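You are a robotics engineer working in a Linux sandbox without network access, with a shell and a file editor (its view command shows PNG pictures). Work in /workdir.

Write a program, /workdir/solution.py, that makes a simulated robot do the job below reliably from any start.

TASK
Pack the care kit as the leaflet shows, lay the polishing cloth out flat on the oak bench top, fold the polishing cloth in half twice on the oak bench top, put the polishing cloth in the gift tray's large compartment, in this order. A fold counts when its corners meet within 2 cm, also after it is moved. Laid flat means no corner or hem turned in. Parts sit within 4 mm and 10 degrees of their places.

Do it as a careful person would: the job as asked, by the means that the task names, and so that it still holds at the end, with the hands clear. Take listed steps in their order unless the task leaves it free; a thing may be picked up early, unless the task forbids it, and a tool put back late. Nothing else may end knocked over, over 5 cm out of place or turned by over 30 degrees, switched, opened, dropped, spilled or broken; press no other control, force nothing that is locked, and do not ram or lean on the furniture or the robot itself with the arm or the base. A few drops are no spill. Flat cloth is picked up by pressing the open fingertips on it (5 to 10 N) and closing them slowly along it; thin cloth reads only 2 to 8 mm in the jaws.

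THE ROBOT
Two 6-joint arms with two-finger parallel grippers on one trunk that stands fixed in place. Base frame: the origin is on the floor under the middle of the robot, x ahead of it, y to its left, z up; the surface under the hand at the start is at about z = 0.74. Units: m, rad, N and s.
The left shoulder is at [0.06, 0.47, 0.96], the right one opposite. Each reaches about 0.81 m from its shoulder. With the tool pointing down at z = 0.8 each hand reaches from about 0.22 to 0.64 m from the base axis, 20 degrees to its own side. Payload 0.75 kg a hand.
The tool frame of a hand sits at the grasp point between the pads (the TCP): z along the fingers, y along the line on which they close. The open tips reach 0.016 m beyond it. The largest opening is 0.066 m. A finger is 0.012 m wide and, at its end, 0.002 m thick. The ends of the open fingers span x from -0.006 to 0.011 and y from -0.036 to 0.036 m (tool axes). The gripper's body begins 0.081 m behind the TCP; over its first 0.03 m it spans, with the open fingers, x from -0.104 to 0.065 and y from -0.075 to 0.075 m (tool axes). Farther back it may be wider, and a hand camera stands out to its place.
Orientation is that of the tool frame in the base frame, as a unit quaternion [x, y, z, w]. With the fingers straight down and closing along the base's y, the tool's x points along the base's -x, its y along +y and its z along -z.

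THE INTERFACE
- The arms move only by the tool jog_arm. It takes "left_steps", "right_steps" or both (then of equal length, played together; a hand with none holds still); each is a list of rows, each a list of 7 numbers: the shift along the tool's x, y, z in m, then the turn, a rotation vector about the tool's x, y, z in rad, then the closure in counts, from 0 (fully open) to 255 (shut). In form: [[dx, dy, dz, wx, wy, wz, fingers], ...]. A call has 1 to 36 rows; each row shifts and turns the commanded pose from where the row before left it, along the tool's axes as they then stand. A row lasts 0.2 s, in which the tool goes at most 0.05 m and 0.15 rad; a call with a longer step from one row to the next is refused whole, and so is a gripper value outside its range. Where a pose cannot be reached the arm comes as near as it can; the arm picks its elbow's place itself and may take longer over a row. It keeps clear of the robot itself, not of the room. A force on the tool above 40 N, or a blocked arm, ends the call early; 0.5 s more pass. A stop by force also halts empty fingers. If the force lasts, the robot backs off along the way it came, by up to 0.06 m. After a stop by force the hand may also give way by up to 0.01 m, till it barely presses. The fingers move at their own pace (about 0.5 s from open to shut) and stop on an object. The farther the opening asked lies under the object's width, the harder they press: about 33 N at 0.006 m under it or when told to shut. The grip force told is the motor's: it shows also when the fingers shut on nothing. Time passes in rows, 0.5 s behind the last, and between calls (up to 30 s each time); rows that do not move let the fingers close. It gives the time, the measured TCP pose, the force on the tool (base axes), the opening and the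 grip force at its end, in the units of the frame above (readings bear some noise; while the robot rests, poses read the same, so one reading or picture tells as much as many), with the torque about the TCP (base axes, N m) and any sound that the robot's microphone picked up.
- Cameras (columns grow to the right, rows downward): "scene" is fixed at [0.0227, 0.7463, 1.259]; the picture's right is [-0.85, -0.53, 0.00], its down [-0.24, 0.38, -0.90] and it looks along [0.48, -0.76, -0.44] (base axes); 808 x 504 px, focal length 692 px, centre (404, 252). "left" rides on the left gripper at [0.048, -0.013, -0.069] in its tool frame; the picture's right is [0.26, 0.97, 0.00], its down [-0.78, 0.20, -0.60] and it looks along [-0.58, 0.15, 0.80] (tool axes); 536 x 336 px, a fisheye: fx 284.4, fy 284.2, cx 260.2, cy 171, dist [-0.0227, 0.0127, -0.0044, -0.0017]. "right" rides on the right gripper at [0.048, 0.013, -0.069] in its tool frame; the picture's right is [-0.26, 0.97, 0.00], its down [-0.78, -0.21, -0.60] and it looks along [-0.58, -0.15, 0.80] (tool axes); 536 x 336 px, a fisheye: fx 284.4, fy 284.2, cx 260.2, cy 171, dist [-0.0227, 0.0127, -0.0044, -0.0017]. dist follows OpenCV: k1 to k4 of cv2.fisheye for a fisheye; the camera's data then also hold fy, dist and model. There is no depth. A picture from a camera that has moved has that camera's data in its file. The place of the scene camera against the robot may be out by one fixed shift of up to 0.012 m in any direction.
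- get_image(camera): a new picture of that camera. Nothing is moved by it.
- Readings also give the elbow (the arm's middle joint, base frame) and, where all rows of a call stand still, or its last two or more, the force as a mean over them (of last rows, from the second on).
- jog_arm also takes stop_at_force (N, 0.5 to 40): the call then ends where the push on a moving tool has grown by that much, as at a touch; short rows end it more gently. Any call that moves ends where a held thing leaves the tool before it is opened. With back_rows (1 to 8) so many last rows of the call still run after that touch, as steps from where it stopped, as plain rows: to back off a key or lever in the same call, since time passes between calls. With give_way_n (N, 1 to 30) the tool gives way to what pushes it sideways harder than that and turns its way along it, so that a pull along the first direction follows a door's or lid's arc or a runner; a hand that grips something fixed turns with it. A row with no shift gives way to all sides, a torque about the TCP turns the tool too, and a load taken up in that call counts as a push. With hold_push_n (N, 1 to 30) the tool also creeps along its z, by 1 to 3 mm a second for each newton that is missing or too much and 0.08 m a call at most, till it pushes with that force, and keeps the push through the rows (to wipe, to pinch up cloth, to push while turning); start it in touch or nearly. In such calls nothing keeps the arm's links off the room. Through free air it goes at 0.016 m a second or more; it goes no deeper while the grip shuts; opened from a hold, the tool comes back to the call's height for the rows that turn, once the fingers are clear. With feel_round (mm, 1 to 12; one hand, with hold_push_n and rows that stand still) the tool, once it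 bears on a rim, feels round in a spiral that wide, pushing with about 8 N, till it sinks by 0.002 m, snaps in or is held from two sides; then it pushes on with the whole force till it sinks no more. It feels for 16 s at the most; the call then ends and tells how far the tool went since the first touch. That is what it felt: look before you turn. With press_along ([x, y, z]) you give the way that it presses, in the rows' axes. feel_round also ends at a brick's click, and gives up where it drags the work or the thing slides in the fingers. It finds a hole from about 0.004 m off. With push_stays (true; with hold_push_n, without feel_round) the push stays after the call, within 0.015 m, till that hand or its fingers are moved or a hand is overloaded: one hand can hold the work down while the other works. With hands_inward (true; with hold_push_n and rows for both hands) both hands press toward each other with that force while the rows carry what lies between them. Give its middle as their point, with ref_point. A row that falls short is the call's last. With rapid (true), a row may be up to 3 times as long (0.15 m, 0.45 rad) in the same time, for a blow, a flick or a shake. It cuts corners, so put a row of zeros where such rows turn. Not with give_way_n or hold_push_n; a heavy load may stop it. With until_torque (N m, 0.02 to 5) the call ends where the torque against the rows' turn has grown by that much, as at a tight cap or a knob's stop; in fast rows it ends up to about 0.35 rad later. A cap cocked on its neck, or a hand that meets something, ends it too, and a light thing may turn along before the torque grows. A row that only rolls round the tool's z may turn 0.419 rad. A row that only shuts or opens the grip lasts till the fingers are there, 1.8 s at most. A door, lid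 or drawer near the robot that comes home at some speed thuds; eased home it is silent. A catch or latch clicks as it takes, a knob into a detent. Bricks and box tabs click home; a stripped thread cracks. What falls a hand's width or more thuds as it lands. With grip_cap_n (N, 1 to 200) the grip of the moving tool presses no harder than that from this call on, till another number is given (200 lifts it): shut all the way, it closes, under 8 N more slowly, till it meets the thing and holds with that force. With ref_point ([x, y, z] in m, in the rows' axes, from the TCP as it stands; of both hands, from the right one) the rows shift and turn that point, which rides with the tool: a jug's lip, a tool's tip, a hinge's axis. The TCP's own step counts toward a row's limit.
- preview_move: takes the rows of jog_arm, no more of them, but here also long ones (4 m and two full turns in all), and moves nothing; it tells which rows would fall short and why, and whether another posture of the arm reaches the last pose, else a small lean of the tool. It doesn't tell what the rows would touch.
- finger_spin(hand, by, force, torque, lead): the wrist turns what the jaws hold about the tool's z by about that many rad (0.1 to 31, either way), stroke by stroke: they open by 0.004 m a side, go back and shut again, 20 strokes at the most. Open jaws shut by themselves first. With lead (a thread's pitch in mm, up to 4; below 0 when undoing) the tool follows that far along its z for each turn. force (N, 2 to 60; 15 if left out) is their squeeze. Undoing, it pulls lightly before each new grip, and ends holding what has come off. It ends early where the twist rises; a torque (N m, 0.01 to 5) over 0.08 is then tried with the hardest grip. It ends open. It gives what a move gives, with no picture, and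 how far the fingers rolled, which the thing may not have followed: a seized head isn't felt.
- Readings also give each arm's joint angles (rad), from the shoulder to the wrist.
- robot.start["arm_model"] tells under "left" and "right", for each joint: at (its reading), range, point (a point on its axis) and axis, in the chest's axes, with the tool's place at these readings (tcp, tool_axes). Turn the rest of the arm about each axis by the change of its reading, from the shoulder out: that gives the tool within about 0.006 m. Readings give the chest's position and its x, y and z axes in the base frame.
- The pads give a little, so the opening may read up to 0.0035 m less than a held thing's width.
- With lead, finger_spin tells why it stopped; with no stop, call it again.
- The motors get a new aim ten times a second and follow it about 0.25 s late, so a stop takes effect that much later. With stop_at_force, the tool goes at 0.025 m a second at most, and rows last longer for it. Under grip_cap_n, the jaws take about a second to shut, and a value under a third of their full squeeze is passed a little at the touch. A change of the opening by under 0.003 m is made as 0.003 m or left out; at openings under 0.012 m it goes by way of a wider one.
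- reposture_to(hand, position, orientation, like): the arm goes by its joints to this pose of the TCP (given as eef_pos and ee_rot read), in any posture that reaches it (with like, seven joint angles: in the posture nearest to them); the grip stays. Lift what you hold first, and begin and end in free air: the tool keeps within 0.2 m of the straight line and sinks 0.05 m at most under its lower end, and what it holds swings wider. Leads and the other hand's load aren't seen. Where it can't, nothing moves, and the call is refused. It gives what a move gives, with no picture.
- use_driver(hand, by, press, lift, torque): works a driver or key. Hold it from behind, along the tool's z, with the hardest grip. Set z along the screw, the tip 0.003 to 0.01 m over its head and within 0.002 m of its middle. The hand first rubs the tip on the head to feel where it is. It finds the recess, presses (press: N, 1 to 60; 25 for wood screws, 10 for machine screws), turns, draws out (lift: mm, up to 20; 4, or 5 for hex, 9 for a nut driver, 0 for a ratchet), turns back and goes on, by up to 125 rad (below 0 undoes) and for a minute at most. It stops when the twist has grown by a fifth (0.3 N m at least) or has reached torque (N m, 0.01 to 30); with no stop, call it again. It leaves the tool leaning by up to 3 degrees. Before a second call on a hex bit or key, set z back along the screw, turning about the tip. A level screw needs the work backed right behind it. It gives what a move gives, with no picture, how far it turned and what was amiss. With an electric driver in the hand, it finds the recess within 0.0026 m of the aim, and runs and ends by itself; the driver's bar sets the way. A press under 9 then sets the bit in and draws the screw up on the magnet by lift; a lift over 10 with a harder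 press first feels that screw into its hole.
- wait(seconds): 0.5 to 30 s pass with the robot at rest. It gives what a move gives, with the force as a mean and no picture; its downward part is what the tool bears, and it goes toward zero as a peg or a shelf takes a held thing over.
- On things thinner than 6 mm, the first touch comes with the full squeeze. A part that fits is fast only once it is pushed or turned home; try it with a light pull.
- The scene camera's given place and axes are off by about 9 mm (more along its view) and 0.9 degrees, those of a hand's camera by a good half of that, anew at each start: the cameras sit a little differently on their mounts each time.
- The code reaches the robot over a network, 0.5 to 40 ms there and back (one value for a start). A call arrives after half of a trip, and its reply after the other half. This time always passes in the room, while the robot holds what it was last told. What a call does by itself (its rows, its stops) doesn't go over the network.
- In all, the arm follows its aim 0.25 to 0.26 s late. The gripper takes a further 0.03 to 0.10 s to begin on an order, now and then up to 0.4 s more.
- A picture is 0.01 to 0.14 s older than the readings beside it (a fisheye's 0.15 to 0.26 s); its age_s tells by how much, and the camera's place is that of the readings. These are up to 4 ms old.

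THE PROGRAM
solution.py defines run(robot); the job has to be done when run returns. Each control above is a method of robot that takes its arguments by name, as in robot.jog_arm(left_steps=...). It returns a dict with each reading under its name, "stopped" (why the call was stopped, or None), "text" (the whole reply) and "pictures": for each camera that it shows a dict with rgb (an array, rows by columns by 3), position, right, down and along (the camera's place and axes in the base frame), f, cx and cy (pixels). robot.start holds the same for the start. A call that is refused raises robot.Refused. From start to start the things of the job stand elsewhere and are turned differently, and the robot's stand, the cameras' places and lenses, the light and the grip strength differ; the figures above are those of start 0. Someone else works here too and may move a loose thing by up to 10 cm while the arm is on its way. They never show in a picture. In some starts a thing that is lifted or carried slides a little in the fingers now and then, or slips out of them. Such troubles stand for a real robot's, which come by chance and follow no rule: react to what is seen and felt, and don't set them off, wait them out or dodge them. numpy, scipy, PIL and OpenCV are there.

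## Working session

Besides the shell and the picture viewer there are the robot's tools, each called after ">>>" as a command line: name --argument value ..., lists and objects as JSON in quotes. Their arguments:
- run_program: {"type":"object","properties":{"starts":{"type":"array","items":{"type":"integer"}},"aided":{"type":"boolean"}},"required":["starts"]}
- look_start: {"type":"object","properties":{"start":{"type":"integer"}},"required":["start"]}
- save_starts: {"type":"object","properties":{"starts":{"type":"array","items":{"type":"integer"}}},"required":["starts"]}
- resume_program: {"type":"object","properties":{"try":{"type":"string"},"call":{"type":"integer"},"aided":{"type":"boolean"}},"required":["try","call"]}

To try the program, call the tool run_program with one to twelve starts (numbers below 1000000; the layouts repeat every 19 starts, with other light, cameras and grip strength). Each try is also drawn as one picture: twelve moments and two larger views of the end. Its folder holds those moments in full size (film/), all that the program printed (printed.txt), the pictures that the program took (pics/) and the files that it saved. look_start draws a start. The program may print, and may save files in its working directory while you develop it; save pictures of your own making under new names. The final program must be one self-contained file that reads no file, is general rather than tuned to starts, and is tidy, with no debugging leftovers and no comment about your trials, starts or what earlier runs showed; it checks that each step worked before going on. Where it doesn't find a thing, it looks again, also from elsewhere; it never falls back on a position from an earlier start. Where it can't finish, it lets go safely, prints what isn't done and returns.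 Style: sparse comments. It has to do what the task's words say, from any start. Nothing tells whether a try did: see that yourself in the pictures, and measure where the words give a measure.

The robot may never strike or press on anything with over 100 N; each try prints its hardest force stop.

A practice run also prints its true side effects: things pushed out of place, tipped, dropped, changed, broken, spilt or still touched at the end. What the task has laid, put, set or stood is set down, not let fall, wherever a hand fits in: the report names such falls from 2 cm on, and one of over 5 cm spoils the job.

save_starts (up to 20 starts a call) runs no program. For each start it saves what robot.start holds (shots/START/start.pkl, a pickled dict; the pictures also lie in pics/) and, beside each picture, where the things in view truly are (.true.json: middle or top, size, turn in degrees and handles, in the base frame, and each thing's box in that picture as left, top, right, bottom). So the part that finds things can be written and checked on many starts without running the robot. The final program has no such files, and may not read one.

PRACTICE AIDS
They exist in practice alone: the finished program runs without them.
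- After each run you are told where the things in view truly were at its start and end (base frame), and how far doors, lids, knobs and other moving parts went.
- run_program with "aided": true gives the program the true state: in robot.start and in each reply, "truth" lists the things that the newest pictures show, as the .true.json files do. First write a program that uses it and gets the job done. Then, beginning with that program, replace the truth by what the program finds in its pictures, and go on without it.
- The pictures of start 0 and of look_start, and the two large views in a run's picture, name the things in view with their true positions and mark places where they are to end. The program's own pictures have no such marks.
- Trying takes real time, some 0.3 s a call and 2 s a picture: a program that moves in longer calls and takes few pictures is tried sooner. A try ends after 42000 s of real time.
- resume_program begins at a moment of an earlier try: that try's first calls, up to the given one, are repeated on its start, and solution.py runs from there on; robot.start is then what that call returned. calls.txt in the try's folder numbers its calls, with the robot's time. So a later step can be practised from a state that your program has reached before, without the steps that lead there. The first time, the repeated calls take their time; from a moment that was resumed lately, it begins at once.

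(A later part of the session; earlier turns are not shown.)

View /workdir/tmp/m.png

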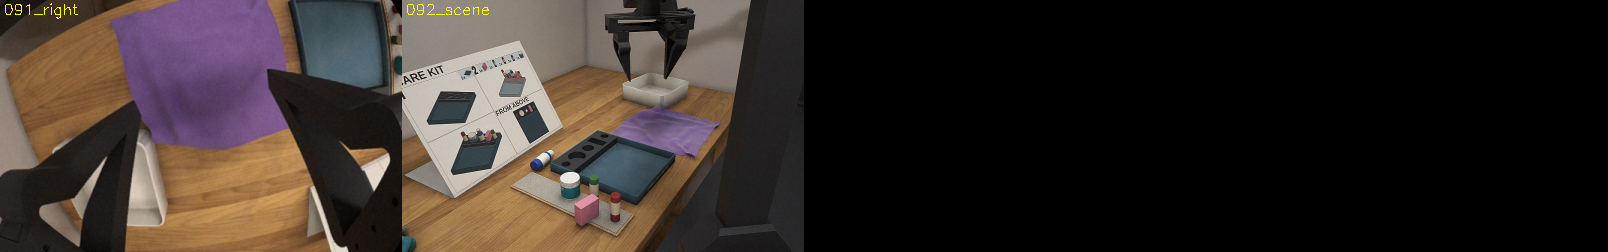

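```bash
cd /workdir && ls -la . src dev tmp runs && wc -l src/*.py dev/*.py
```

```text
.:
total 56
drwxr-xr-x  9 agent agent 4096 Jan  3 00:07 .
drwxr-xr-x 22 root  root  4096 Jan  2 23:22 ..
-rw-r--r--  1 agent agent  137 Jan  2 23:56 build.py
drwxr-xr-x  3 agent agent 4096 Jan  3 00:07 dev
-rw-r--r--  1 agent agent  131 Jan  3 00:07 last.sh
-rw-r--r--  1 agent agent  711 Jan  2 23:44 mont.py
drwxr-xr-x  2 agent agent 4096 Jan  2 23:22 pics
drwxr-xr-x 13 agent agent 4096 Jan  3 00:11 runs
drwxr-xr-x 22 agent agent 4096 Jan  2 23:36 shots
-rw-r--r--  1 agent agent 1383 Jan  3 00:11 solution.py
drwxr-xr-x  3 agent agent 4096 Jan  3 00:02 src
drwxr-xr-x  3 agent agent 4096 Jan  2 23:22 start0
drwxr-xr-x  3 agent agent 4096 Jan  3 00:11 tmp

dev:
total 96
drwxr-xr-x 3 agent agent  4096 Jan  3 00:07 .
drwxr-xr-x 9 agent agent  4096 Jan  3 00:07 ..
drwxr-xr-x 2 agent agent  4096 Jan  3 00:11 __pycache__
-rw-r--r-- 1 agent agent  3261 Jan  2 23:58 ba1.py
-rw-r--r-- 1 agent agent  3386 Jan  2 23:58 ba2.py
-rw-r--r-- 1 agent agent  1057 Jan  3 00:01 c1.py
-rw-r--r-- 1 agent agent  5186 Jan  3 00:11 common.py
-rw-r--r-- 1 agent agent  1496 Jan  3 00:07 dry.py
-rw-r--r-- 1 agent agent  1011 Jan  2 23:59 f1.py
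-rw-r--r-- 1 agent agent  3467 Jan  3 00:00 f2.py
-rw-r--r-- 1 agent agent 29526 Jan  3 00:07 kit.py
-rw-r--r-- 1 agent agent  1504 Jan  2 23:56 lag.py
-rw-r--r-- 1 agent agent   775 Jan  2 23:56 o1.py
-rw-r--r-- 1 agent agent   675 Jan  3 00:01 off.py
-rw-r--r-- 1 agent agent  1071 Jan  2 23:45 rec.py
-rw-r--r-- 1 agent agent   776 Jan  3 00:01 t1.py

runs:
total 52
drwxr-xr-x 13 agent agent 4096 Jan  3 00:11 .
drwxr-xr-x  9 agent agent 4096 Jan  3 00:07 ..
drwxr-xr-x  4 agent agent 4096 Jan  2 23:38 002_start0
drwxr-xr-x  4 agent agent 4096 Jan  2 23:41 003_start0
drwxr-xr-x  4 agent agent 4096 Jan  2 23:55 004_start3
drwxr-xr-x  4 agent agent 4096 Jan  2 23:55 004_start9
drwxr-xr-x  4 agent agent 4096 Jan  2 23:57 005_start0
drwxr-xr-x  4 agent agent 4096 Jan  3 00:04 006_start0
drwxr-xr-x  4 agent agent 4096 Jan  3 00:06 007_start0
drwxr-xr-x  4 agent agent 4096 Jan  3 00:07 008_start0
drwxr-xr-x  4 agent agent 4096 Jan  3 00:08 009_start0
drwxr-xr-x  4 agent agent 4096 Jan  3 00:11 010_start0
drwxr-xr-x  4 agent agent 4096 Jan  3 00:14 011_start0

src:
total 48
drwxr-xr-x 3 agent agent 4096 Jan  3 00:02 .
drwxr-xr-x 9 agent agent 4096 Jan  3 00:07 ..
drwxr-xr-x 2 agent agent 4096 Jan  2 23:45 __pycache__
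-rw-r--r-- 1 agent agent 4512 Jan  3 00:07 a_geom.py
-rw-r--r-- 1 agent agent 7794 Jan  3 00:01 b_view.py
-rw-r--r-- 1 agent agent 5539 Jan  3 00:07 c_arm.py
-rw-r--r-- 1 agent agent 3775 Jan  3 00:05 d_rig.py
-rw-r--r-- 1 agent agent 7906 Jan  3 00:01 e_tray.py

tmp:
total 85240
drwxr-xr-x 3 agent agent     4096 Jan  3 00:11 .
drwxr-xr-x 9 agent agent     4096 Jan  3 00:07 ..
-rw-r--r-- 1 agent agent  1169696 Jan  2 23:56 a.png
-rw-r--r-- 1 agent agent 47663912 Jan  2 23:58 ba1.pkl
-rw-r--r-- 1 agent agent  8647835 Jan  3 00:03 cal0.pkl
drwxr-xr-x 2 agent agent     4096 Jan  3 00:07 dry
-rw-r--r-- 1 agent agent  8647964 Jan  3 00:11 flat.pkl
-rw-r--r-- 1 agent agent  8647930 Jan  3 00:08 kite.pkl
-rw-r--r-- 1 agent agent   323602 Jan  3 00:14 m.png
-rw-r--r-- 1 agent agent  2514273 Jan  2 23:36 sc0.png
-rw-r--r-- 1 agent agent  2394331 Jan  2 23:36 sc1.png
-rw-r--r-- 1 agent agent  2256812 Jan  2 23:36 sc2.png
-rw-r--r-- 1 agent agent  2549427 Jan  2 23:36 sc3.png
-rw-r--r-- 1 agent agent  2434856 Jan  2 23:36 sc4.png
  136 src/a_geom.py
  178 src/b_view.py
  114 src/c_arm.py
   80 src/d_rig.py
  149 src/e_tray.py
   62 dev/ba1.py
   53 dev/ba2.py
   17 dev/c1.py
   91 dev/common.py
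   24 dev/dry.py
   15 dev/f1.py
   55 dev/f2.py
  657 dev/kit.py
   29 dev/lag.py
   18 dev/o1.py
   14 dev/off.py
   26 dev/rec.py
   16 dev/t1.py
 1734 total
```

```bash
cd /workdir && cat src/a_geom.py src/b_view.py
```

```text
"""Pack the care kit, then spread the polishing cloth, fold it twice and put it in the tray."""
import copy
import itertools
import math

import cv2
import numpy as np
from scipy import ndimage
from scipy.optimize import least_squares
from scipy.spatial.transform import Rotation

UP = np.array([0.0, 0.0, 1.0])
BENCH_Z = 0.74
OPEN = 0.066
TIP = 0.016


def unit(v):
    v = np.asarray(v, float)
    return v / np.maximum(np.linalg.norm(v, axis=-1, keepdims=True), 1e-12)


def norm(v):
    return float(np.linalg.norm(v))


def wrap(a):
    return (a + math.pi) % (2 * math.pi) - math.pi


def rot(v):
    return cv2.Rodrigues(np.asarray(v, float))[0]


def rotvec(R):
    return Rotation.from_matrix(R).as_rotvec()


def rx(a):
    c, s = math.cos(a), math.sin(a)
    return np.array([[1, 0, 0], [0, c, -s], [0, s, c]])


def ry(a):
    c, s = math.cos(a), math.sin(a)
    return np.array([[c, 0, s], [0, 1, 0], [-s, 0, c]])


def rz(a):
    c, s = math.cos(a), math.sin(a)
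    return np.array([[c, -s, 0], [s, c, 0], [0, 0, 1]])


def heading(a):
    return np.array([math.cos(a), math.sin(a), 0.0])


def bearing(v):
    return math.atan2(v[1], v[0])


def at(xy, z):
    return np.array([xy[0], xy[1], z], float)


def angle(a, b):
    return math.acos(float(np.clip(unit(a) @ unit(b), -1, 1)))


def swing(a, b):
    """The smallest rotation that takes direction a to direction b."""
    return rot(unit(np.cross(a, b)) * angle(a, b))


def downward(yaw, lean=0.0, toward=None):
    """Fingers down, camera looking along yaw, the fingers leant to point toward a bearing."""
    toward = yaw if toward is None else toward
    return rot(np.cross(heading(toward), UP) * lean) @ rz(yaw) @ np.diag([-1.0, 1.0, -1.0])


class Chain:
    """Kinematics of one arm: waist, shoulder, elbow, forearm roll, wrist pitch, wrist roll."""
    TOOL = np.array([[0.0, 0, 1], [0, 1, 0], [-1, 0, 0]])
    USED = [0, 1, 3, 4, 5, 6]

    def __init__(self, model, chest):
        pts = np.array(model["point"])
        s = math.copysign(1.0, model["axis"][0][2])
        self.sign = np.array([s, 1, 1, s, 1, s])
        self.limits = np.array(model["range"])[self.USED]
        self.shoulder = pts[1] + chest
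        self.upper, self.fore = norm(pts[3] - pts[1]), norm(pts[5] - pts[3])
        self.span = self.upper + self.fore - 0.003
        self.hand = norm(np.array(model["tcp"]) - pts[5])
        self.crook = angle(pts[3] - pts[1], UP) - model["at"][1]

    def joints(self, reading):
        return np.array(reading)[self.USED] * self.sign

    def links(self, q):
        """Points on the joints' axes, the axes, and the tool's pose."""
        waist = rz(q[0])
        elbow = self.shoulder + self.upper * (waist @ ry(q[1] + self.crook))[:, 2]
        fore = waist @ ry(q[1] + q[2] - math.pi / 2) @ rx(q[3])
        wrist = elbow + self.fore * fore[:, 0]
        R = fore @ ry(q[4]) @ rx(q[5]) @ self.TOOL
        points = np.array([self.shoulder, self.shoulder, elbow, wrist, wrist, wrist])
        axes = np.array([UP, waist[:, 1], waist[:, 1], fore[:, 0], fore[:, 1], R[:, 2]])
        return points, axes, wrist + self.hand * R[:, 2], R

    def pose(self, q):
        return self.links(q)[2:]

    def jacobian(self, q):
        points, axes, p, _ = self.links(q)
        return np.vstack([np.cross(axes, p - points).T, axes.T])

    def solve(self, p, R, near=None, slack=0.0):
        """Joint angles for a tool pose, or None where it is out of reach."""
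        w = p - self.hand * R[:, 2] - self.shoulder
        d, a, b = norm(w), self.upper, self.fore
        if not 0.12 < d < self.span - slack:
            return None
        q0 = bearing(w)
        first = math.atan2(math.hypot(w[0], w[1]), w[2]) - math.acos((a * a + d * d - b * b) / (2 * a * d))
        second = first + math.pi - math.acos((a * a + b * b - d * d) / (2 * a * b))
        q1 = first - self.crook
        M = (rz(q0) @ ry(second - math.pi / 2)).T @ R @ self.TOOL.T
        pitch = math.acos(max(-1.0, min(1.0, M[0, 0])))
        roll, spin = math.atan2(M[1, 0], -M[2, 0]), math.atan2(M[0, 1], M[0, 2])
        options = [np.array([q0, q1, second - q1, roll, pitch, spin]),
                   np.array([q0, q1, second - q1, wrap(roll + math.pi), -pitch, wrap(spin + math.pi)])]
        q = min(options, key=lambda o: abs(o[3] - (0.0 if near is None else near[3])))
        margin = 0.02 + 5 * slack
        inside = np.all(q > self.limits[:, 0] + margin) and np.all(q < self.limits[:, 1] - margin)
        return q if inside else None


class Lens:
    """Maps between pixels and directions in a camera's axes."""

    def __init__(self, picture):
        self.f = np.array([picture["f"], picture.get("fy", picture["f"])], float)
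        self.centre = np.array([picture["cx"], picture["cy"]], float)
        self.dist = np.array(picture["dist"], float) if picture.get("model") == "fisheye" else None
        self.shape = np.shape(picture["rgb"])[:2]
        self.grid = self.rays(np.dstack(np.meshgrid(np.arange(self.shape[1]), np.arange(self.shape[0]))))

    def stretch(self, theta):
        t, k = np.minimum(theta, 1.3) ** 2, self.dist
        return 1 + t * (k[0] + t * (k[1] + t * (k[2] + t * k[3])))

    def pixels(self, points):
        if self.dist is None:
            return points[..., :2] / np.maximum(points[..., 2:], 1e-3) * self.f + self.centre
        r = np.maximum(np.hypot(points[..., 0], points[..., 1]), 1e-9)
        theta = np.arctan2(r, points[..., 2])
        return points[..., :2] * (theta * self.stretch(theta) / r)[..., None] * self.f + self.centre

    def rays(self, pixels):
        m = (np.asarray(pixels, float) - self.centre) / self.f
        r = np.maximum(np.linalg.norm(m, axis=-1, keepdims=True), 1e-9)
        theta = np.arctan(r) if self.dist is None else r
        if self.dist is not None:
            for _ in range(6):
                theta = r / self.stretch(theta)
        return np.concatenate([m / r * np.sin(theta), np.cos(theta)], -1)


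def sample(image, uv, mode=cv2.INTER_LINEAR):
    """The image's values at any array of pixel places."""
    flat = np.asarray(uv, np.float32).reshape(-1, 2)
    padded = np.vstack([flat, np.zeros((1024 - len(flat) % 1024, 2), np.float32)])
    values = cv2.remap(image, padded.reshape(-1, 1024, 2), None, mode)
    return values.reshape((-1,) + image.shape[2:])[:len(flat)].reshape(np.shape(uv)[:-1] + image.shape[2:])


def is_wood(c):
    r, g, b = c[..., 0], c[..., 1], c[..., 2]
    return (r > 1.65 * b) & (g > 0.56 * r) & (g < 0.86 * r) & (g > 1.2 * b) & (r > 55)


def is_tray(c):
    r, g, b = c[..., 0], c[..., 1], c[..., 2]
    return (b > 1.15 * r + 3) & (b > 1.0 * g) & (b < 1.4 * g) & (g > 1.1 * r) & (r > 0.42 * b)


def finger_section(width, side, depth):
    """The corners of a finger's cross-section at a depth from its tip, in tool axes."""
    near, far = 0.0084 + 0.208 * depth, -0.0013 - 0.345 * depth
    inner, outer = width / 2 - 0.0004 + 0.095 * depth, width / 2 + 0.0013 + 0.4 * depth
    return np.array([[x, side * y, TIP - depth] for x in (near, far) for y in (inner, outer)])


def finger_edges(width):
    """Points, directions and outward normals along the fingers' outline as their camera sees it."""
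    rows = []
    for side in (-1, 1):
        tip, back = finger_section(width, side, 0.0), finger_section(width, side, 0.03)
        for a, b, out, count in ((tip[1], back[1], [1, side, 0], 14), (tip[2], back[2], [-0.3, -side, 0], 14),
                                 (tip[0], tip[2], [0, -side, 0.3], 6)):
            rows += [(a + (b - a) * t, b - a, out) for t in np.linspace(0.12, 0.88, count)]
    return tuple(np.array(rows, float).transpose(1, 0, 2))


class View:
    """A picture with the best known pose of the camera that took it."""

    def __init__(self, picture, lens, arm=None):
        self.lens, self.arm = lens, arm
        self.rgb = np.asarray(picture["rgb"], np.float32)
        if arm is None:
            self.c = np.array(picture["position"], float)
            self.R = np.column_stack([picture[k] for k in ("right", "down", "along")])
            self.rgb = self.rgb * self.gains(np.ones(3, np.float32))
            self.clear = np.ones(lens.shape, np.uint8)
        else:
            self.q, self.width = arm.q.copy(), arm.width
            arm.gains = self.gains(arm.gains)
            self.rgb = self.rgb * arm.gains
            self.update()

    def gains(self, before):
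        """Channel gains that give the bench its usual colour."""
        coarse = self.rgb[::4, ::4]
        wood = coarse[is_wood(coarse * before) & (coarse[..., 0] > 90)]
        if len(wood) < 400:
            return before
        level = np.percentile(wood[:, 0], 70)
        return (np.array([175, 125, 76]) / np.median(wood / wood[:, :1], 0) / level).astype(np.float32)

    def update(self):
        self.c, self.R = self.arm.camera(self.q)
        self.clear = self.arm.clear_pixels(self.width)

    def pixels(self, points, pose=None):
        c, R = pose or (self.c, self.R)
        return self.lens.pixels((np.asarray(points) - c) @ R)

    def rays(self, uv):
        return self.lens.rays(uv) @ self.R.T

    def on_plane(self, uv, z):
        d = self.rays(uv)
        return self.c + d * ((z - self.c[2]) / np.minimum(d[..., 2:], -0.02))

    def sees(self, points):
        return sample(self.clear, self.pixels(points), cv2.INTER_NEAREST) > 0

    def normals(self, points, along, outward, pose=None):
        uv = self.pixels(points, pose)
        t = unit(self.pixels(points + 1e-4 * unit(along), pose) - uv)
        n = np.stack([-t[..., 1], t[..., 0]], -1)
        out = self.pixels(points + 1e-4 * unit(outward), pose) - uv
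        return uv, n * np.sign((out * n).sum(-1, keepdims=True))

    def find_edges(self, uv, n, reach, level, accept, clear=None):
        """Looks along each normal for a rise of `level`; gives which were found, and where."""
        steps = np.arange(-reach - 3, reach + 3.1, 0.5)
        places = uv[:, None] + n[:, None] * steps[:, None]
        colours = sample(self.rgb, places, cv2.INTER_CUBIC)
        free = sample(self.clear if clear is None else clear, places, cv2.INTER_NEAREST) > 0
        values = level(colours)
        rise, steps = values[:, 8:-4] - values[:, 4:-8], steps[6:-6]
        good = accept(colours[:, 1:-11], colours[:, 11:-1], rise) & free[:, 1:-11] & free[:, 11:-1]
        good &= (rise >= np.roll(rise, 1, 1)) & (rise > np.roll(rise, -1, 1))
        good[:, [0, -1]] = False
        k = np.argmax(good * rise * np.exp(-(steps / reach) ** 2), 1).clip(1, len(steps) - 2)
        i = np.arange(len(k))
        a, b, c = rise[i, k - 1], rise[i, k], rise[i, k + 1]
        shift = steps[k] + 0.25 * (a - c) / np.minimum(a - 2 * b + c, -1e-3)
        return good[i, k], uv + n * shift[:, None]


class Plan:
    """A grid over part of the bench, to lay pictures out on."""

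    def __init__(self, low, high, cell):
        self.low, self.cell = np.array(low, float), cell
        self.xy = np.dstack(np.meshgrid(*[np.arange(a, b, cell) for a, b in zip(low, high)]))
        self.shape = self.xy.shape[:2]

    def lay(self, view, z):
        """A view's colours on the plane at height z, and where it sees that plane."""
        uv = view.pixels(np.dstack([self.xy, np.full(self.shape, z)]))
        return sample(view.rgb, uv), sample(view.clear, uv, cv2.INTER_NEAREST) > 0

    def cells(self, points):
        return (np.asarray(points)[..., :2] - self.low) / self.cell

    def places(self, cells):
        return self.low + np.asarray(cells) * self.cell

    def fill(self, polygon):
        mask = np.zeros(self.shape, np.uint8)
        return cv2.fillPoly(mask, [np.round(self.cells(polygon) * 8).astype(np.int32)], 1, shift=3) > 0


def disc(radius):
    return cv2.getStructuringElement(cv2.MORPH_ELLIPSE, (2 * radius + 1,) * 2)


def morph(mask, operation, radius):
    return cv2.morphologyEx(mask.astype(np.uint8), operation, disc(radius)) > 0


def largest(mask):
    count, labels, stats, _ = cv2.connectedComponentsWithStats(mask.astype(np.uint8))
    return labels == 1 + np.argmax(stats[1:, cv2.CC_STAT_AREA]) if count > 1 else mask > 0


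def rectangle(centre, yaw, half):
    signs = np.array([[-1, -1], [1, -1], [1, 1], [-1, 1]])
    return np.asarray(centre)[:2] + (signs * half) @ rz(yaw)[:2, :2].T
```

```bash
cd /workdir && cat src/c_arm.py src/d_rig.py src/e_tray.py
```

```text
class Trouble(Exception):
    """A step cannot go on as planned."""


class Arm:
    """One arm and its camera. `errors` holds joint offsets, joint sag, and the camera's shift and turn."""
    SPREAD = np.array([0.03, 0.015, 0.015, 0.06, 0.03, 0.02] + [0.002, 0.002, 0.002] + [0.005] * 3 + [0.006] * 3)
    LAG = np.array([0.0015, 0.017, 0.007, 0.002, 0.0035, 0.002])

    def __init__(self, start, side):
        self.side = side
        self.chain = Chain(start["arm_model"][side], np.array(start["chest position"]))
        self.outward = math.copysign(1.0, self.chain.shoulder[1])
        self.errors = np.zeros(len(self.SPREAD))
        self.read(start)
        self.rest()
        self.opening = OPEN
        picture, (p, R) = start["pictures"][side], self.chain.pose(self.q)
        axes = np.column_stack([picture[k] for k in ("right", "down", "along")])
        self.nominal_mount = R.T @ (picture["position"] - p), Rotation.from_matrix(R.T @ axes).as_matrix()
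        self.lens, self.gains = Lens(picture), np.ones(3, np.float32)

    def read(self, reply):
        q = self.chain.joints(reply[self.side + "_joint angles"])
        miss = np.array(reply[self.side + "_eef_pos"]) - self.chain.pose(q)[0]
        J = self.chain.jacobian(q)[:3]
        self.q = q + J.T @ np.linalg.solve(J @ J.T + 0.01 * np.eye(3), miss)
        self.width = reply[self.side + "_width"]
        self.force = np.array(reply[self.side + "_ft_force"])

    def rest(self):
        """Takes the measured pose as the commanded one."""
        self.goal, self.lead, self.command = self.q.copy(), np.zeros(6), self.chain.pose(self.q)

    def offsets(self, q, errors):
        bend = np.array([0, math.sin(q[1] + self.chain.crook), math.sin(q[1] + q[2]) - 1, math.sin(q[3]), 0, 0])
        return errors[:6] + bend * np.r_[0, errors[6:9], 0, 0]

    def pose(self, q=None, errors=None):
        q = self.q if q is None else q
        return self.chain.pose(q + self.offsets(q, self.errors if errors is None else errors))

    def aim(self):
        return self.pose(self.goal)

    def solve(self, p, R, near=None, slack=0.0):
        q = self.chain.solve(p, R, near, slack)
        return None if q is None else q - self.offsets(q, self.errors)

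    def leaning(self, p, R, slack=0.012):
        """R, leant away from the shoulder as little as brings the place p into reach."""
        axis = unit(np.cross(at(p - self.chain.shoulder, 0), UP))
        for lean in np.arange(0, 1.3, 0.02):
            leant = rot(axis * lean) @ R
            if norm(p - self.chain.hand * leant[:, 2] - self.chain.shoulder) < self.chain.span - slack:
                break
        return leant

    def track(self, poses, q=None, pieces=12):
        """Joint angles along straight lines through the poses, or None where the arm cannot follow."""
        q, track = self.goal if q is None else q, []
        p0, R0 = self.pose(q)
        for p, R in poses:
            turn = rotvec(R0.T @ R)
            for t in np.arange(1, pieces + 1) / pieces:
                before, q = q, self.solve(p0 + t * (p - p0), R0 @ rot(turn * t), q)
                if q is None or np.abs(q - before).max() > 1.2:
                    return None
                track.append(q)
            p0, R0 = p, R
        return track

    def mount(self, errors=None):
        e = self.errors if errors is None else errors
        return self.nominal_mount[0] + e[9:12], rot(e[12:15]) @ self.nominal_mount[1]

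    def camera(self, q, errors=None):
        (p, R), (m, M) = self.pose(q, errors), self.mount(errors)
        return p + R @ m, R @ M

    def clear_pixels(self, width):
        """The part of the hand camera's picture that its own fingers leave free."""
        clear = (self.lens.grid[..., 2] > 0.5).astype(np.uint8)
        clear[[0, -1]] = clear[:, [0, -1]] = 0
        m, M = self.mount()
        for side in (-1, 1):
            tip, middle, back = (finger_section(width, side, d) for d in (0.0, 0.046, 0.075))
            bulge = np.array([[0, 0, 0], [0, side * 0.014, 0]] * 2)
            for solid in (np.vstack([tip, middle]), np.vstack([middle + bulge, back + bulge * 0.3])):
                t = np.linspace(0, 1, 6)[:, None, None, None]
                points = (solid[:, None] * t + solid[None] * (1 - t)).reshape(-1, 3)
                hull = cv2.convexHull(np.round(self.lens.pixels((points - m) @ M)).astype(np.int32))
                cv2.fillConvexPoly(clear, hull, 0)
        return cv2.erode(clear, disc(2))

    def facing(self, target, distance, R, ray=(-0.3, 0.0, 0.95)):
        """The tool's place from which its camera has the target ahead of the fingertips."""
        return np.asarray(target, float) - R @ (unit(ray) * distance + self.mount()[0])

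    def row(self, q, opening):
        """The jog row to joint angles q; it leads each joint by what its friction holds back."""
        change = np.clip(self.lead + 10 * (q - self.goal), -self.LAG, self.LAG) - self.lead
        p0, R0 = self.command
        for share in (1.0, 0.5, 0.2, 0.0):
            p1, R1 = self.chain.pose(q + self.lead + share * change)
            if norm(p1 - p0) < 0.049:
                break
        shift, turn = R0.T @ (p1 - p0), rotvec(R0.T @ R1)
        shift, turn = shift / max(1.0, norm(shift) / 0.0495), turn / max(1.0, norm(turn) / 0.148)
        self.goal, self.lead, self.opening = q, self.lead + share * change, opening
        self.command = p0 + R0 @ shift, R0 @ rot(turn)
        return [*map(float, shift), *map(float, turn), round(255 * (1 - opening / OPEN))]


class Stopped(Trouble):
    """The robot ended a move early."""


class Rig:
    """Both arms and the cameras."""

    def __init__(self, robot):
        self.robot = robot
        self.left, self.right = self.arms = Arm(robot.start, "left"), Arm(robot.start, "right")
        self.scene_lens = Lens(robot.start["pictures"]["scene"])

    def other(self, arm):
        return self.right if arm is self.left else self.left

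    def look(self, arm=None):
        name = arm.side if arm else "scene"
        return View(self.robot.get_image(camera=name)["pictures"][name], arm.lens if arm else self.scene_lens, arm)

    def play(self, rows, trust=0.5, **options):
        """Runs jog rows; `trust` is how much of the miss at the end is put down to the commanded pose."""
        for i in range(0, len(next(iter(rows.values()))), 36):
            try:
                reply = self.robot.jog_arm(**{a.side + "_steps": r[i:i + 36] for a, r in rows.items()}, **options)
            except self.robot.Refused as refusal:
                reply = dict(self.robot.wait(seconds=0.5), stopped=str(refusal))
            for arm in self.arms:
                arm.read(reply)
            if reply["stopped"]:
                for arm in rows:
                    arm.rest()
                raise Stopped(reply["stopped"])
        for arm in rows:
            arm.command = arm.chain.pose(arm.goal + arm.lead + trust * (arm.q - arm.goal))

    def follow(self, tracks, speed=0.2, opening=None, still=0, **options):
        """Moves along tracks of joint angles, of one length for both arms, at a limited pace."""
        tracks = {a: np.vstack([a.goal] + list(t)) for a, t in tracks.items()}
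        cost = 1e-6
        for arm, track in tracks.items():
            poses = [arm.chain.pose(q) for q in track]
            cost = np.maximum(cost, [max(norm(b[0] - a[0]) / min(0.2 * speed, 0.042), norm(rotvec(a[1].T @ b[1])) / 0.12)
                                     for a, b in zip(poses, poses[1:])])
            cost = np.maximum(cost, np.abs(np.diff(track, axis=0)).max(1) / 0.14)
        clock = np.r_[0, np.cumsum(cost)]
        times = np.linspace(0, clock[-1], math.ceil(clock[-1]) + 1)[1:]
        if clock[-1] > 2 and speed > 0.05:
            times = np.r_[0.3 * times[0], times[:-1], clock[-1] - 0.3 * times[0], clock[-1]]
        rows = {}
        for arm, track in tracks.items():
            steps = np.column_stack([np.interp(times, clock, column) for column in track.T])
            width = arm.opening if opening is None else opening
            rows[arm] = [arm.row(q, width) for q in list(steps) + [steps[-1]] * still]
        self.play(rows, **options)

    def move(self, paths, speed=0.2, **options):
        """Moves tools in straight lines through lists of poses."""
        tracks = {arm: arm.track(poses) for arm, poses in paths.items()}
        if any(track is None for track in tracks.values()):
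            raise Trouble("a pose is out of reach")
        self.follow(tracks, speed, **options)

    def settle(self, *arms, within=0.001, tries=4):
        """Takes out what is left between the tools' aims and their readings."""
        for _ in range(tries):
            rows = {}
            for arm in arms:
                if norm(arm.pose()[0] - arm.aim()[0]) > within:
                    goal, arm.goal = arm.goal, arm.q.copy()
                    arm.command = arm.chain.pose(arm.q + arm.lead)
                    rows[arm] = [arm.row(goal, arm.opening)]
            if not rows:
                return
            self.play(rows, trust=0.0)

    def grip(self, arms, opening, rows=1, **options):
        steps = {a: [a.row(a.goal, w) for w in np.linspace(a.opening, opening, rows + 1)[1:]] for a in arms}
        self.play(steps, trust=0.0, **options)


class Tray:
    """The gift tray; its x axis runs from the large compartment to the foam with the pockets."""
    HALF = np.array([0.127, 0.11])
    TOP, FLOOR = BENCH_Z + 0.026, BENCH_Z + 0.0055
    FOAM_X, POCKET_X, PLAY = 0.0543, 0.089, 0.0015
    POCKETS = {"rouge stick": (0.0905, 0.01), "silver dip jar": (0.0445, 0.022), "gem wash bottle": (-0.0065, 0.015),
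               "buffing block": (-0.05, None), "polish stick": (-0.0895, 0.01)}

    def __init__(self, place):
        self.place = np.array(place, float)
        rims = [(np.array([self.FOAM_X, y, self.TOP]), heading(0)) for y in np.arange(-0.09, 0.091, 0.008)]
        for y, radius in self.POCKETS.values():
            middle = np.array([self.POCKET_X, y, self.TOP])
            if radius:
                rims += [(middle + heading(a) * (radius + self.PLAY), heading(a))
                         for a in np.arange(0, 2 * math.pi, 0.004 / radius)]
            else:
                rims += [(middle + p, n) for p, n in self.sides(np.array([0.025, 0.011]) + self.PLAY, 0.004)]
        self.rims = np.array(rims).transpose(1, 0, 2)
        self.outline = np.array(self.sides(self.HALF, 0.008)).transpose(1, 0, 2)

    @staticmethod
    def sides(half, step):
        return [(heading(k * math.pi / 2) * half[k % 2] + heading((k + 1) * math.pi / 2) * s, heading(k * math.pi / 2))
                for k in range(4) for s in np.arange(step - half[1 - k % 2], half[1 - k % 2] - step / 2, step)]

    @property
    def yaw(self):
        return self.place[2]

    def world(self, points, place=None):
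        place = self.place if place is None else place
        return np.asarray(points) @ rz(place[2]).T + at(place, 0)

    def local(self, points):
        return (np.asarray(points) - at(self.place, 0)) @ rz(self.yaw)

    def pocket(self, name):
        return self.world([self.POCKET_X, self.POCKETS[name][0], self.FLOOR])

    def footprint(self, margin=0.0):
        return rectangle(self.place, self.yaw, self.HALF + margin)

    @classmethod
    def find(cls, views):
        """A rough place from the colours of the compartment, the foam and the bench round them."""
        plan = Plan((0.05, -0.65), (0.95, 0.8), 0.005)
        blue, other, wood, seen = (np.zeros(plan.shape, np.float32) for _ in range(4))
        for view in views:
            colours, free = plan.lay(view, cls.TOP - 0.005)
            blue += free & is_tray(colours)
            wood += free & is_wood(colours)
            other += free & ~is_tray(colours) & ~is_wood(colours) & (colours.max(-1) < 110)
            seen += free
        blue, other, wood = (m / np.maximum(seen, 1) for m in (blue, other, wood))
        patch, best = Plan((-0.2, -0.2), (0.201, 0.201), plan.cell), (0.0, None)
        for yaw in np.arange(-math.pi, math.pi, math.pi / 36):
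            whole = patch.fill(rectangle((0, 0), yaw, cls.HALF))
            foam = whole & (patch.xy @ heading(yaw)[:2] > cls.FOAM_X)
            ring = patch.fill(rectangle((0, 0), yaw, cls.HALF + 0.02)) & ~whole
            score = sum(cv2.filter2D(image, -1, kernel.astype(np.float32), borderType=cv2.BORDER_CONSTANT)
                        for image, kernel in ((blue - wood, whole & ~foam), (other - wood, foam), (wood - blue, ring)))
            k = np.unravel_index(np.argmax(score), score.shape)
            if score[k] / whole.sum() > best[0]:
                best = score[k] / whole.sum(), (*plan.xy[k], yaw)
        return cls(best[1]) if best[0] > 0.45 else None

    def match(self, view, reach):
        """Model points with the pixels and normals of the edges found for them."""
        turn = rz(self.yaw).T
        points, out = self.outline
        wall_seen = ((self.local(view.c) - points) * out).sum(1) > 0
        points = points + UP * np.where(wall_seen, BENCH_Z, self.TOP)[:, None]
        uv, n = view.normals(self.world(points), np.cross(UP, out) @ turn, out @ turn)
        good, uv = view.find_edges(uv, n, reach, lambda c: c[..., 0], lambda a, b, rise: (
            (rise > 18) & (a[..., 2] > 0.9 * a[..., 0]) & (a[..., 0] < 110) & is_wood(b)))
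        found = [(points[good], (uv - 0.35 * n)[good], n[good])]
        if reach <= 8:
            points, out = self.rims
            uv, n = view.normals(self.world(points), np.cross(UP, out) @ turn, out @ turn)
            wall_seen = ((uv - view.pixels(self.world(points) - 0.02 * UP)) * n).sum(1) > 5
            good, uv = view.find_edges(uv, n, reach, lambda c: c.mean(-1), lambda a, b, rise: (
                (rise > 8) & (a.max(-1) < 60) & (b.max(-1) < 125) & (np.ptp(b, axis=-1) < 22)))
            good &= wall_seen
            found.append((points[good], (uv + 0.2 * n)[good], n[good]))
        return tuple(np.concatenate(column) for column in zip(*found))

    def misses(self, view, match, place=None, pose=None):
        points, uv, n = match
        return ((view.pixels(self.world(points, place), pose) - uv) * n).sum(1)


def robust_fit(residuals, count, scale=0.6, rounds=30):
    """Least squares over parameters that are each expected within about one of zero."""
    def weighted(x):
        r = residuals(x) / scale
        return np.concatenate([np.sign(r) * np.sqrt(np.log1p(r * r)), x])
    return least_squares(weighted, np.zeros(count), method="lm", diff_step=1e-4, max_nfev=rounds * count).x


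def match_fingers(arm, views):
    """Finds the open fingers in the hand's pictures and sets the camera's mount by them."""
    view = copy.copy(views[0])
    view.rgb = np.median([v.rgb for v in views], 0) if len(views) > 2 else np.max([v.rgb for v in views], 0)
    points, along, out = finger_edges(view.width)
    m, M = arm.nominal_mount
    shifts = np.array(list(itertools.product(np.arange(-0.014, 0.0141, 0.002), repeat=3)))
    uv, n = view.normals(points - shifts[:, None], along, out, (m, M))
    grey = view.rgb.mean(-1).clip(35, 75)
    arm.errors[9:12] = shifts[np.argmax((sample(grey, uv + 4 * n) - sample(grey, uv - 4 * n)).sum(1))]
    arm.errors[12:] = 0
    for reach in (7, 3):
        uv, n = view.normals(points, along, out, arm.mount())
        good, uv = view.find_edges(uv, n, reach, lambda c: c.mean(-1),
                                   lambda a, b, rise: (rise > 14) & (a.mean(-1) < 60), np.ones_like(view.clear))

        def misses(errors, match=(points[good], uv[good], n[good])):
            return ((view.pixels(match[0], arm.mount(errors)) - match[1]) * match[2]).sum(1)
        start = arm.errors.copy()
        arm.errors[9:12] += 0.003 * robust_fit(lambda x: misses(start + np.r_[[0] * 9, 0.003 * x, 0, 0, 0]), 3)
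    return misses


def calibrate(tray, views, fingers, reaches):
    """Fits the arms' errors and the tray's place to the tray's edges in all the views."""
    arms, size = list(fingers), len(Arm.SPREAD)
    for reach in reaches:
        matches = [tray.match(view, reach) for view in views]

        def unpack(x):
            errors = {arm: x[3 + i * size:3 + (i + 1) * size] * Arm.SPREAD for i, arm in enumerate(arms)}
            return tray.place + x[:3] * [0.03, 0.03, 0.1], errors

        def residuals(x):
            place, errors = unpack(x)
            r = [tray.misses(v, m, place, v.arm.camera(v.q, errors[v.arm])) for v, m in zip(views, matches)]
            r = np.concatenate(r) / max(0.6, reach / 8)
            f = np.concatenate([fingers[arm](errors[arm]) for arm in arms]) / 0.4
            return np.concatenate([0.5 * np.sign(r) * np.sqrt(np.log1p(r * r)), np.arctan(f), x])
        start = np.concatenate([np.zeros(3)] + [arm.errors / Arm.SPREAD for arm in arms])
        tray.place, errors = unpack(least_squares(residuals, start, max_nfev=12).x)
        for arm in arms:
            arm.errors = errors[arm]
        for view in views:
            view.update()
    return [float(np.mean(np.abs(tray.misses(v, m)) < 1.5)) * min(1.0, len(m[0]) / 60) if len(m[0]) else 0.0
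            for v, m in zip(views, matches)]
```

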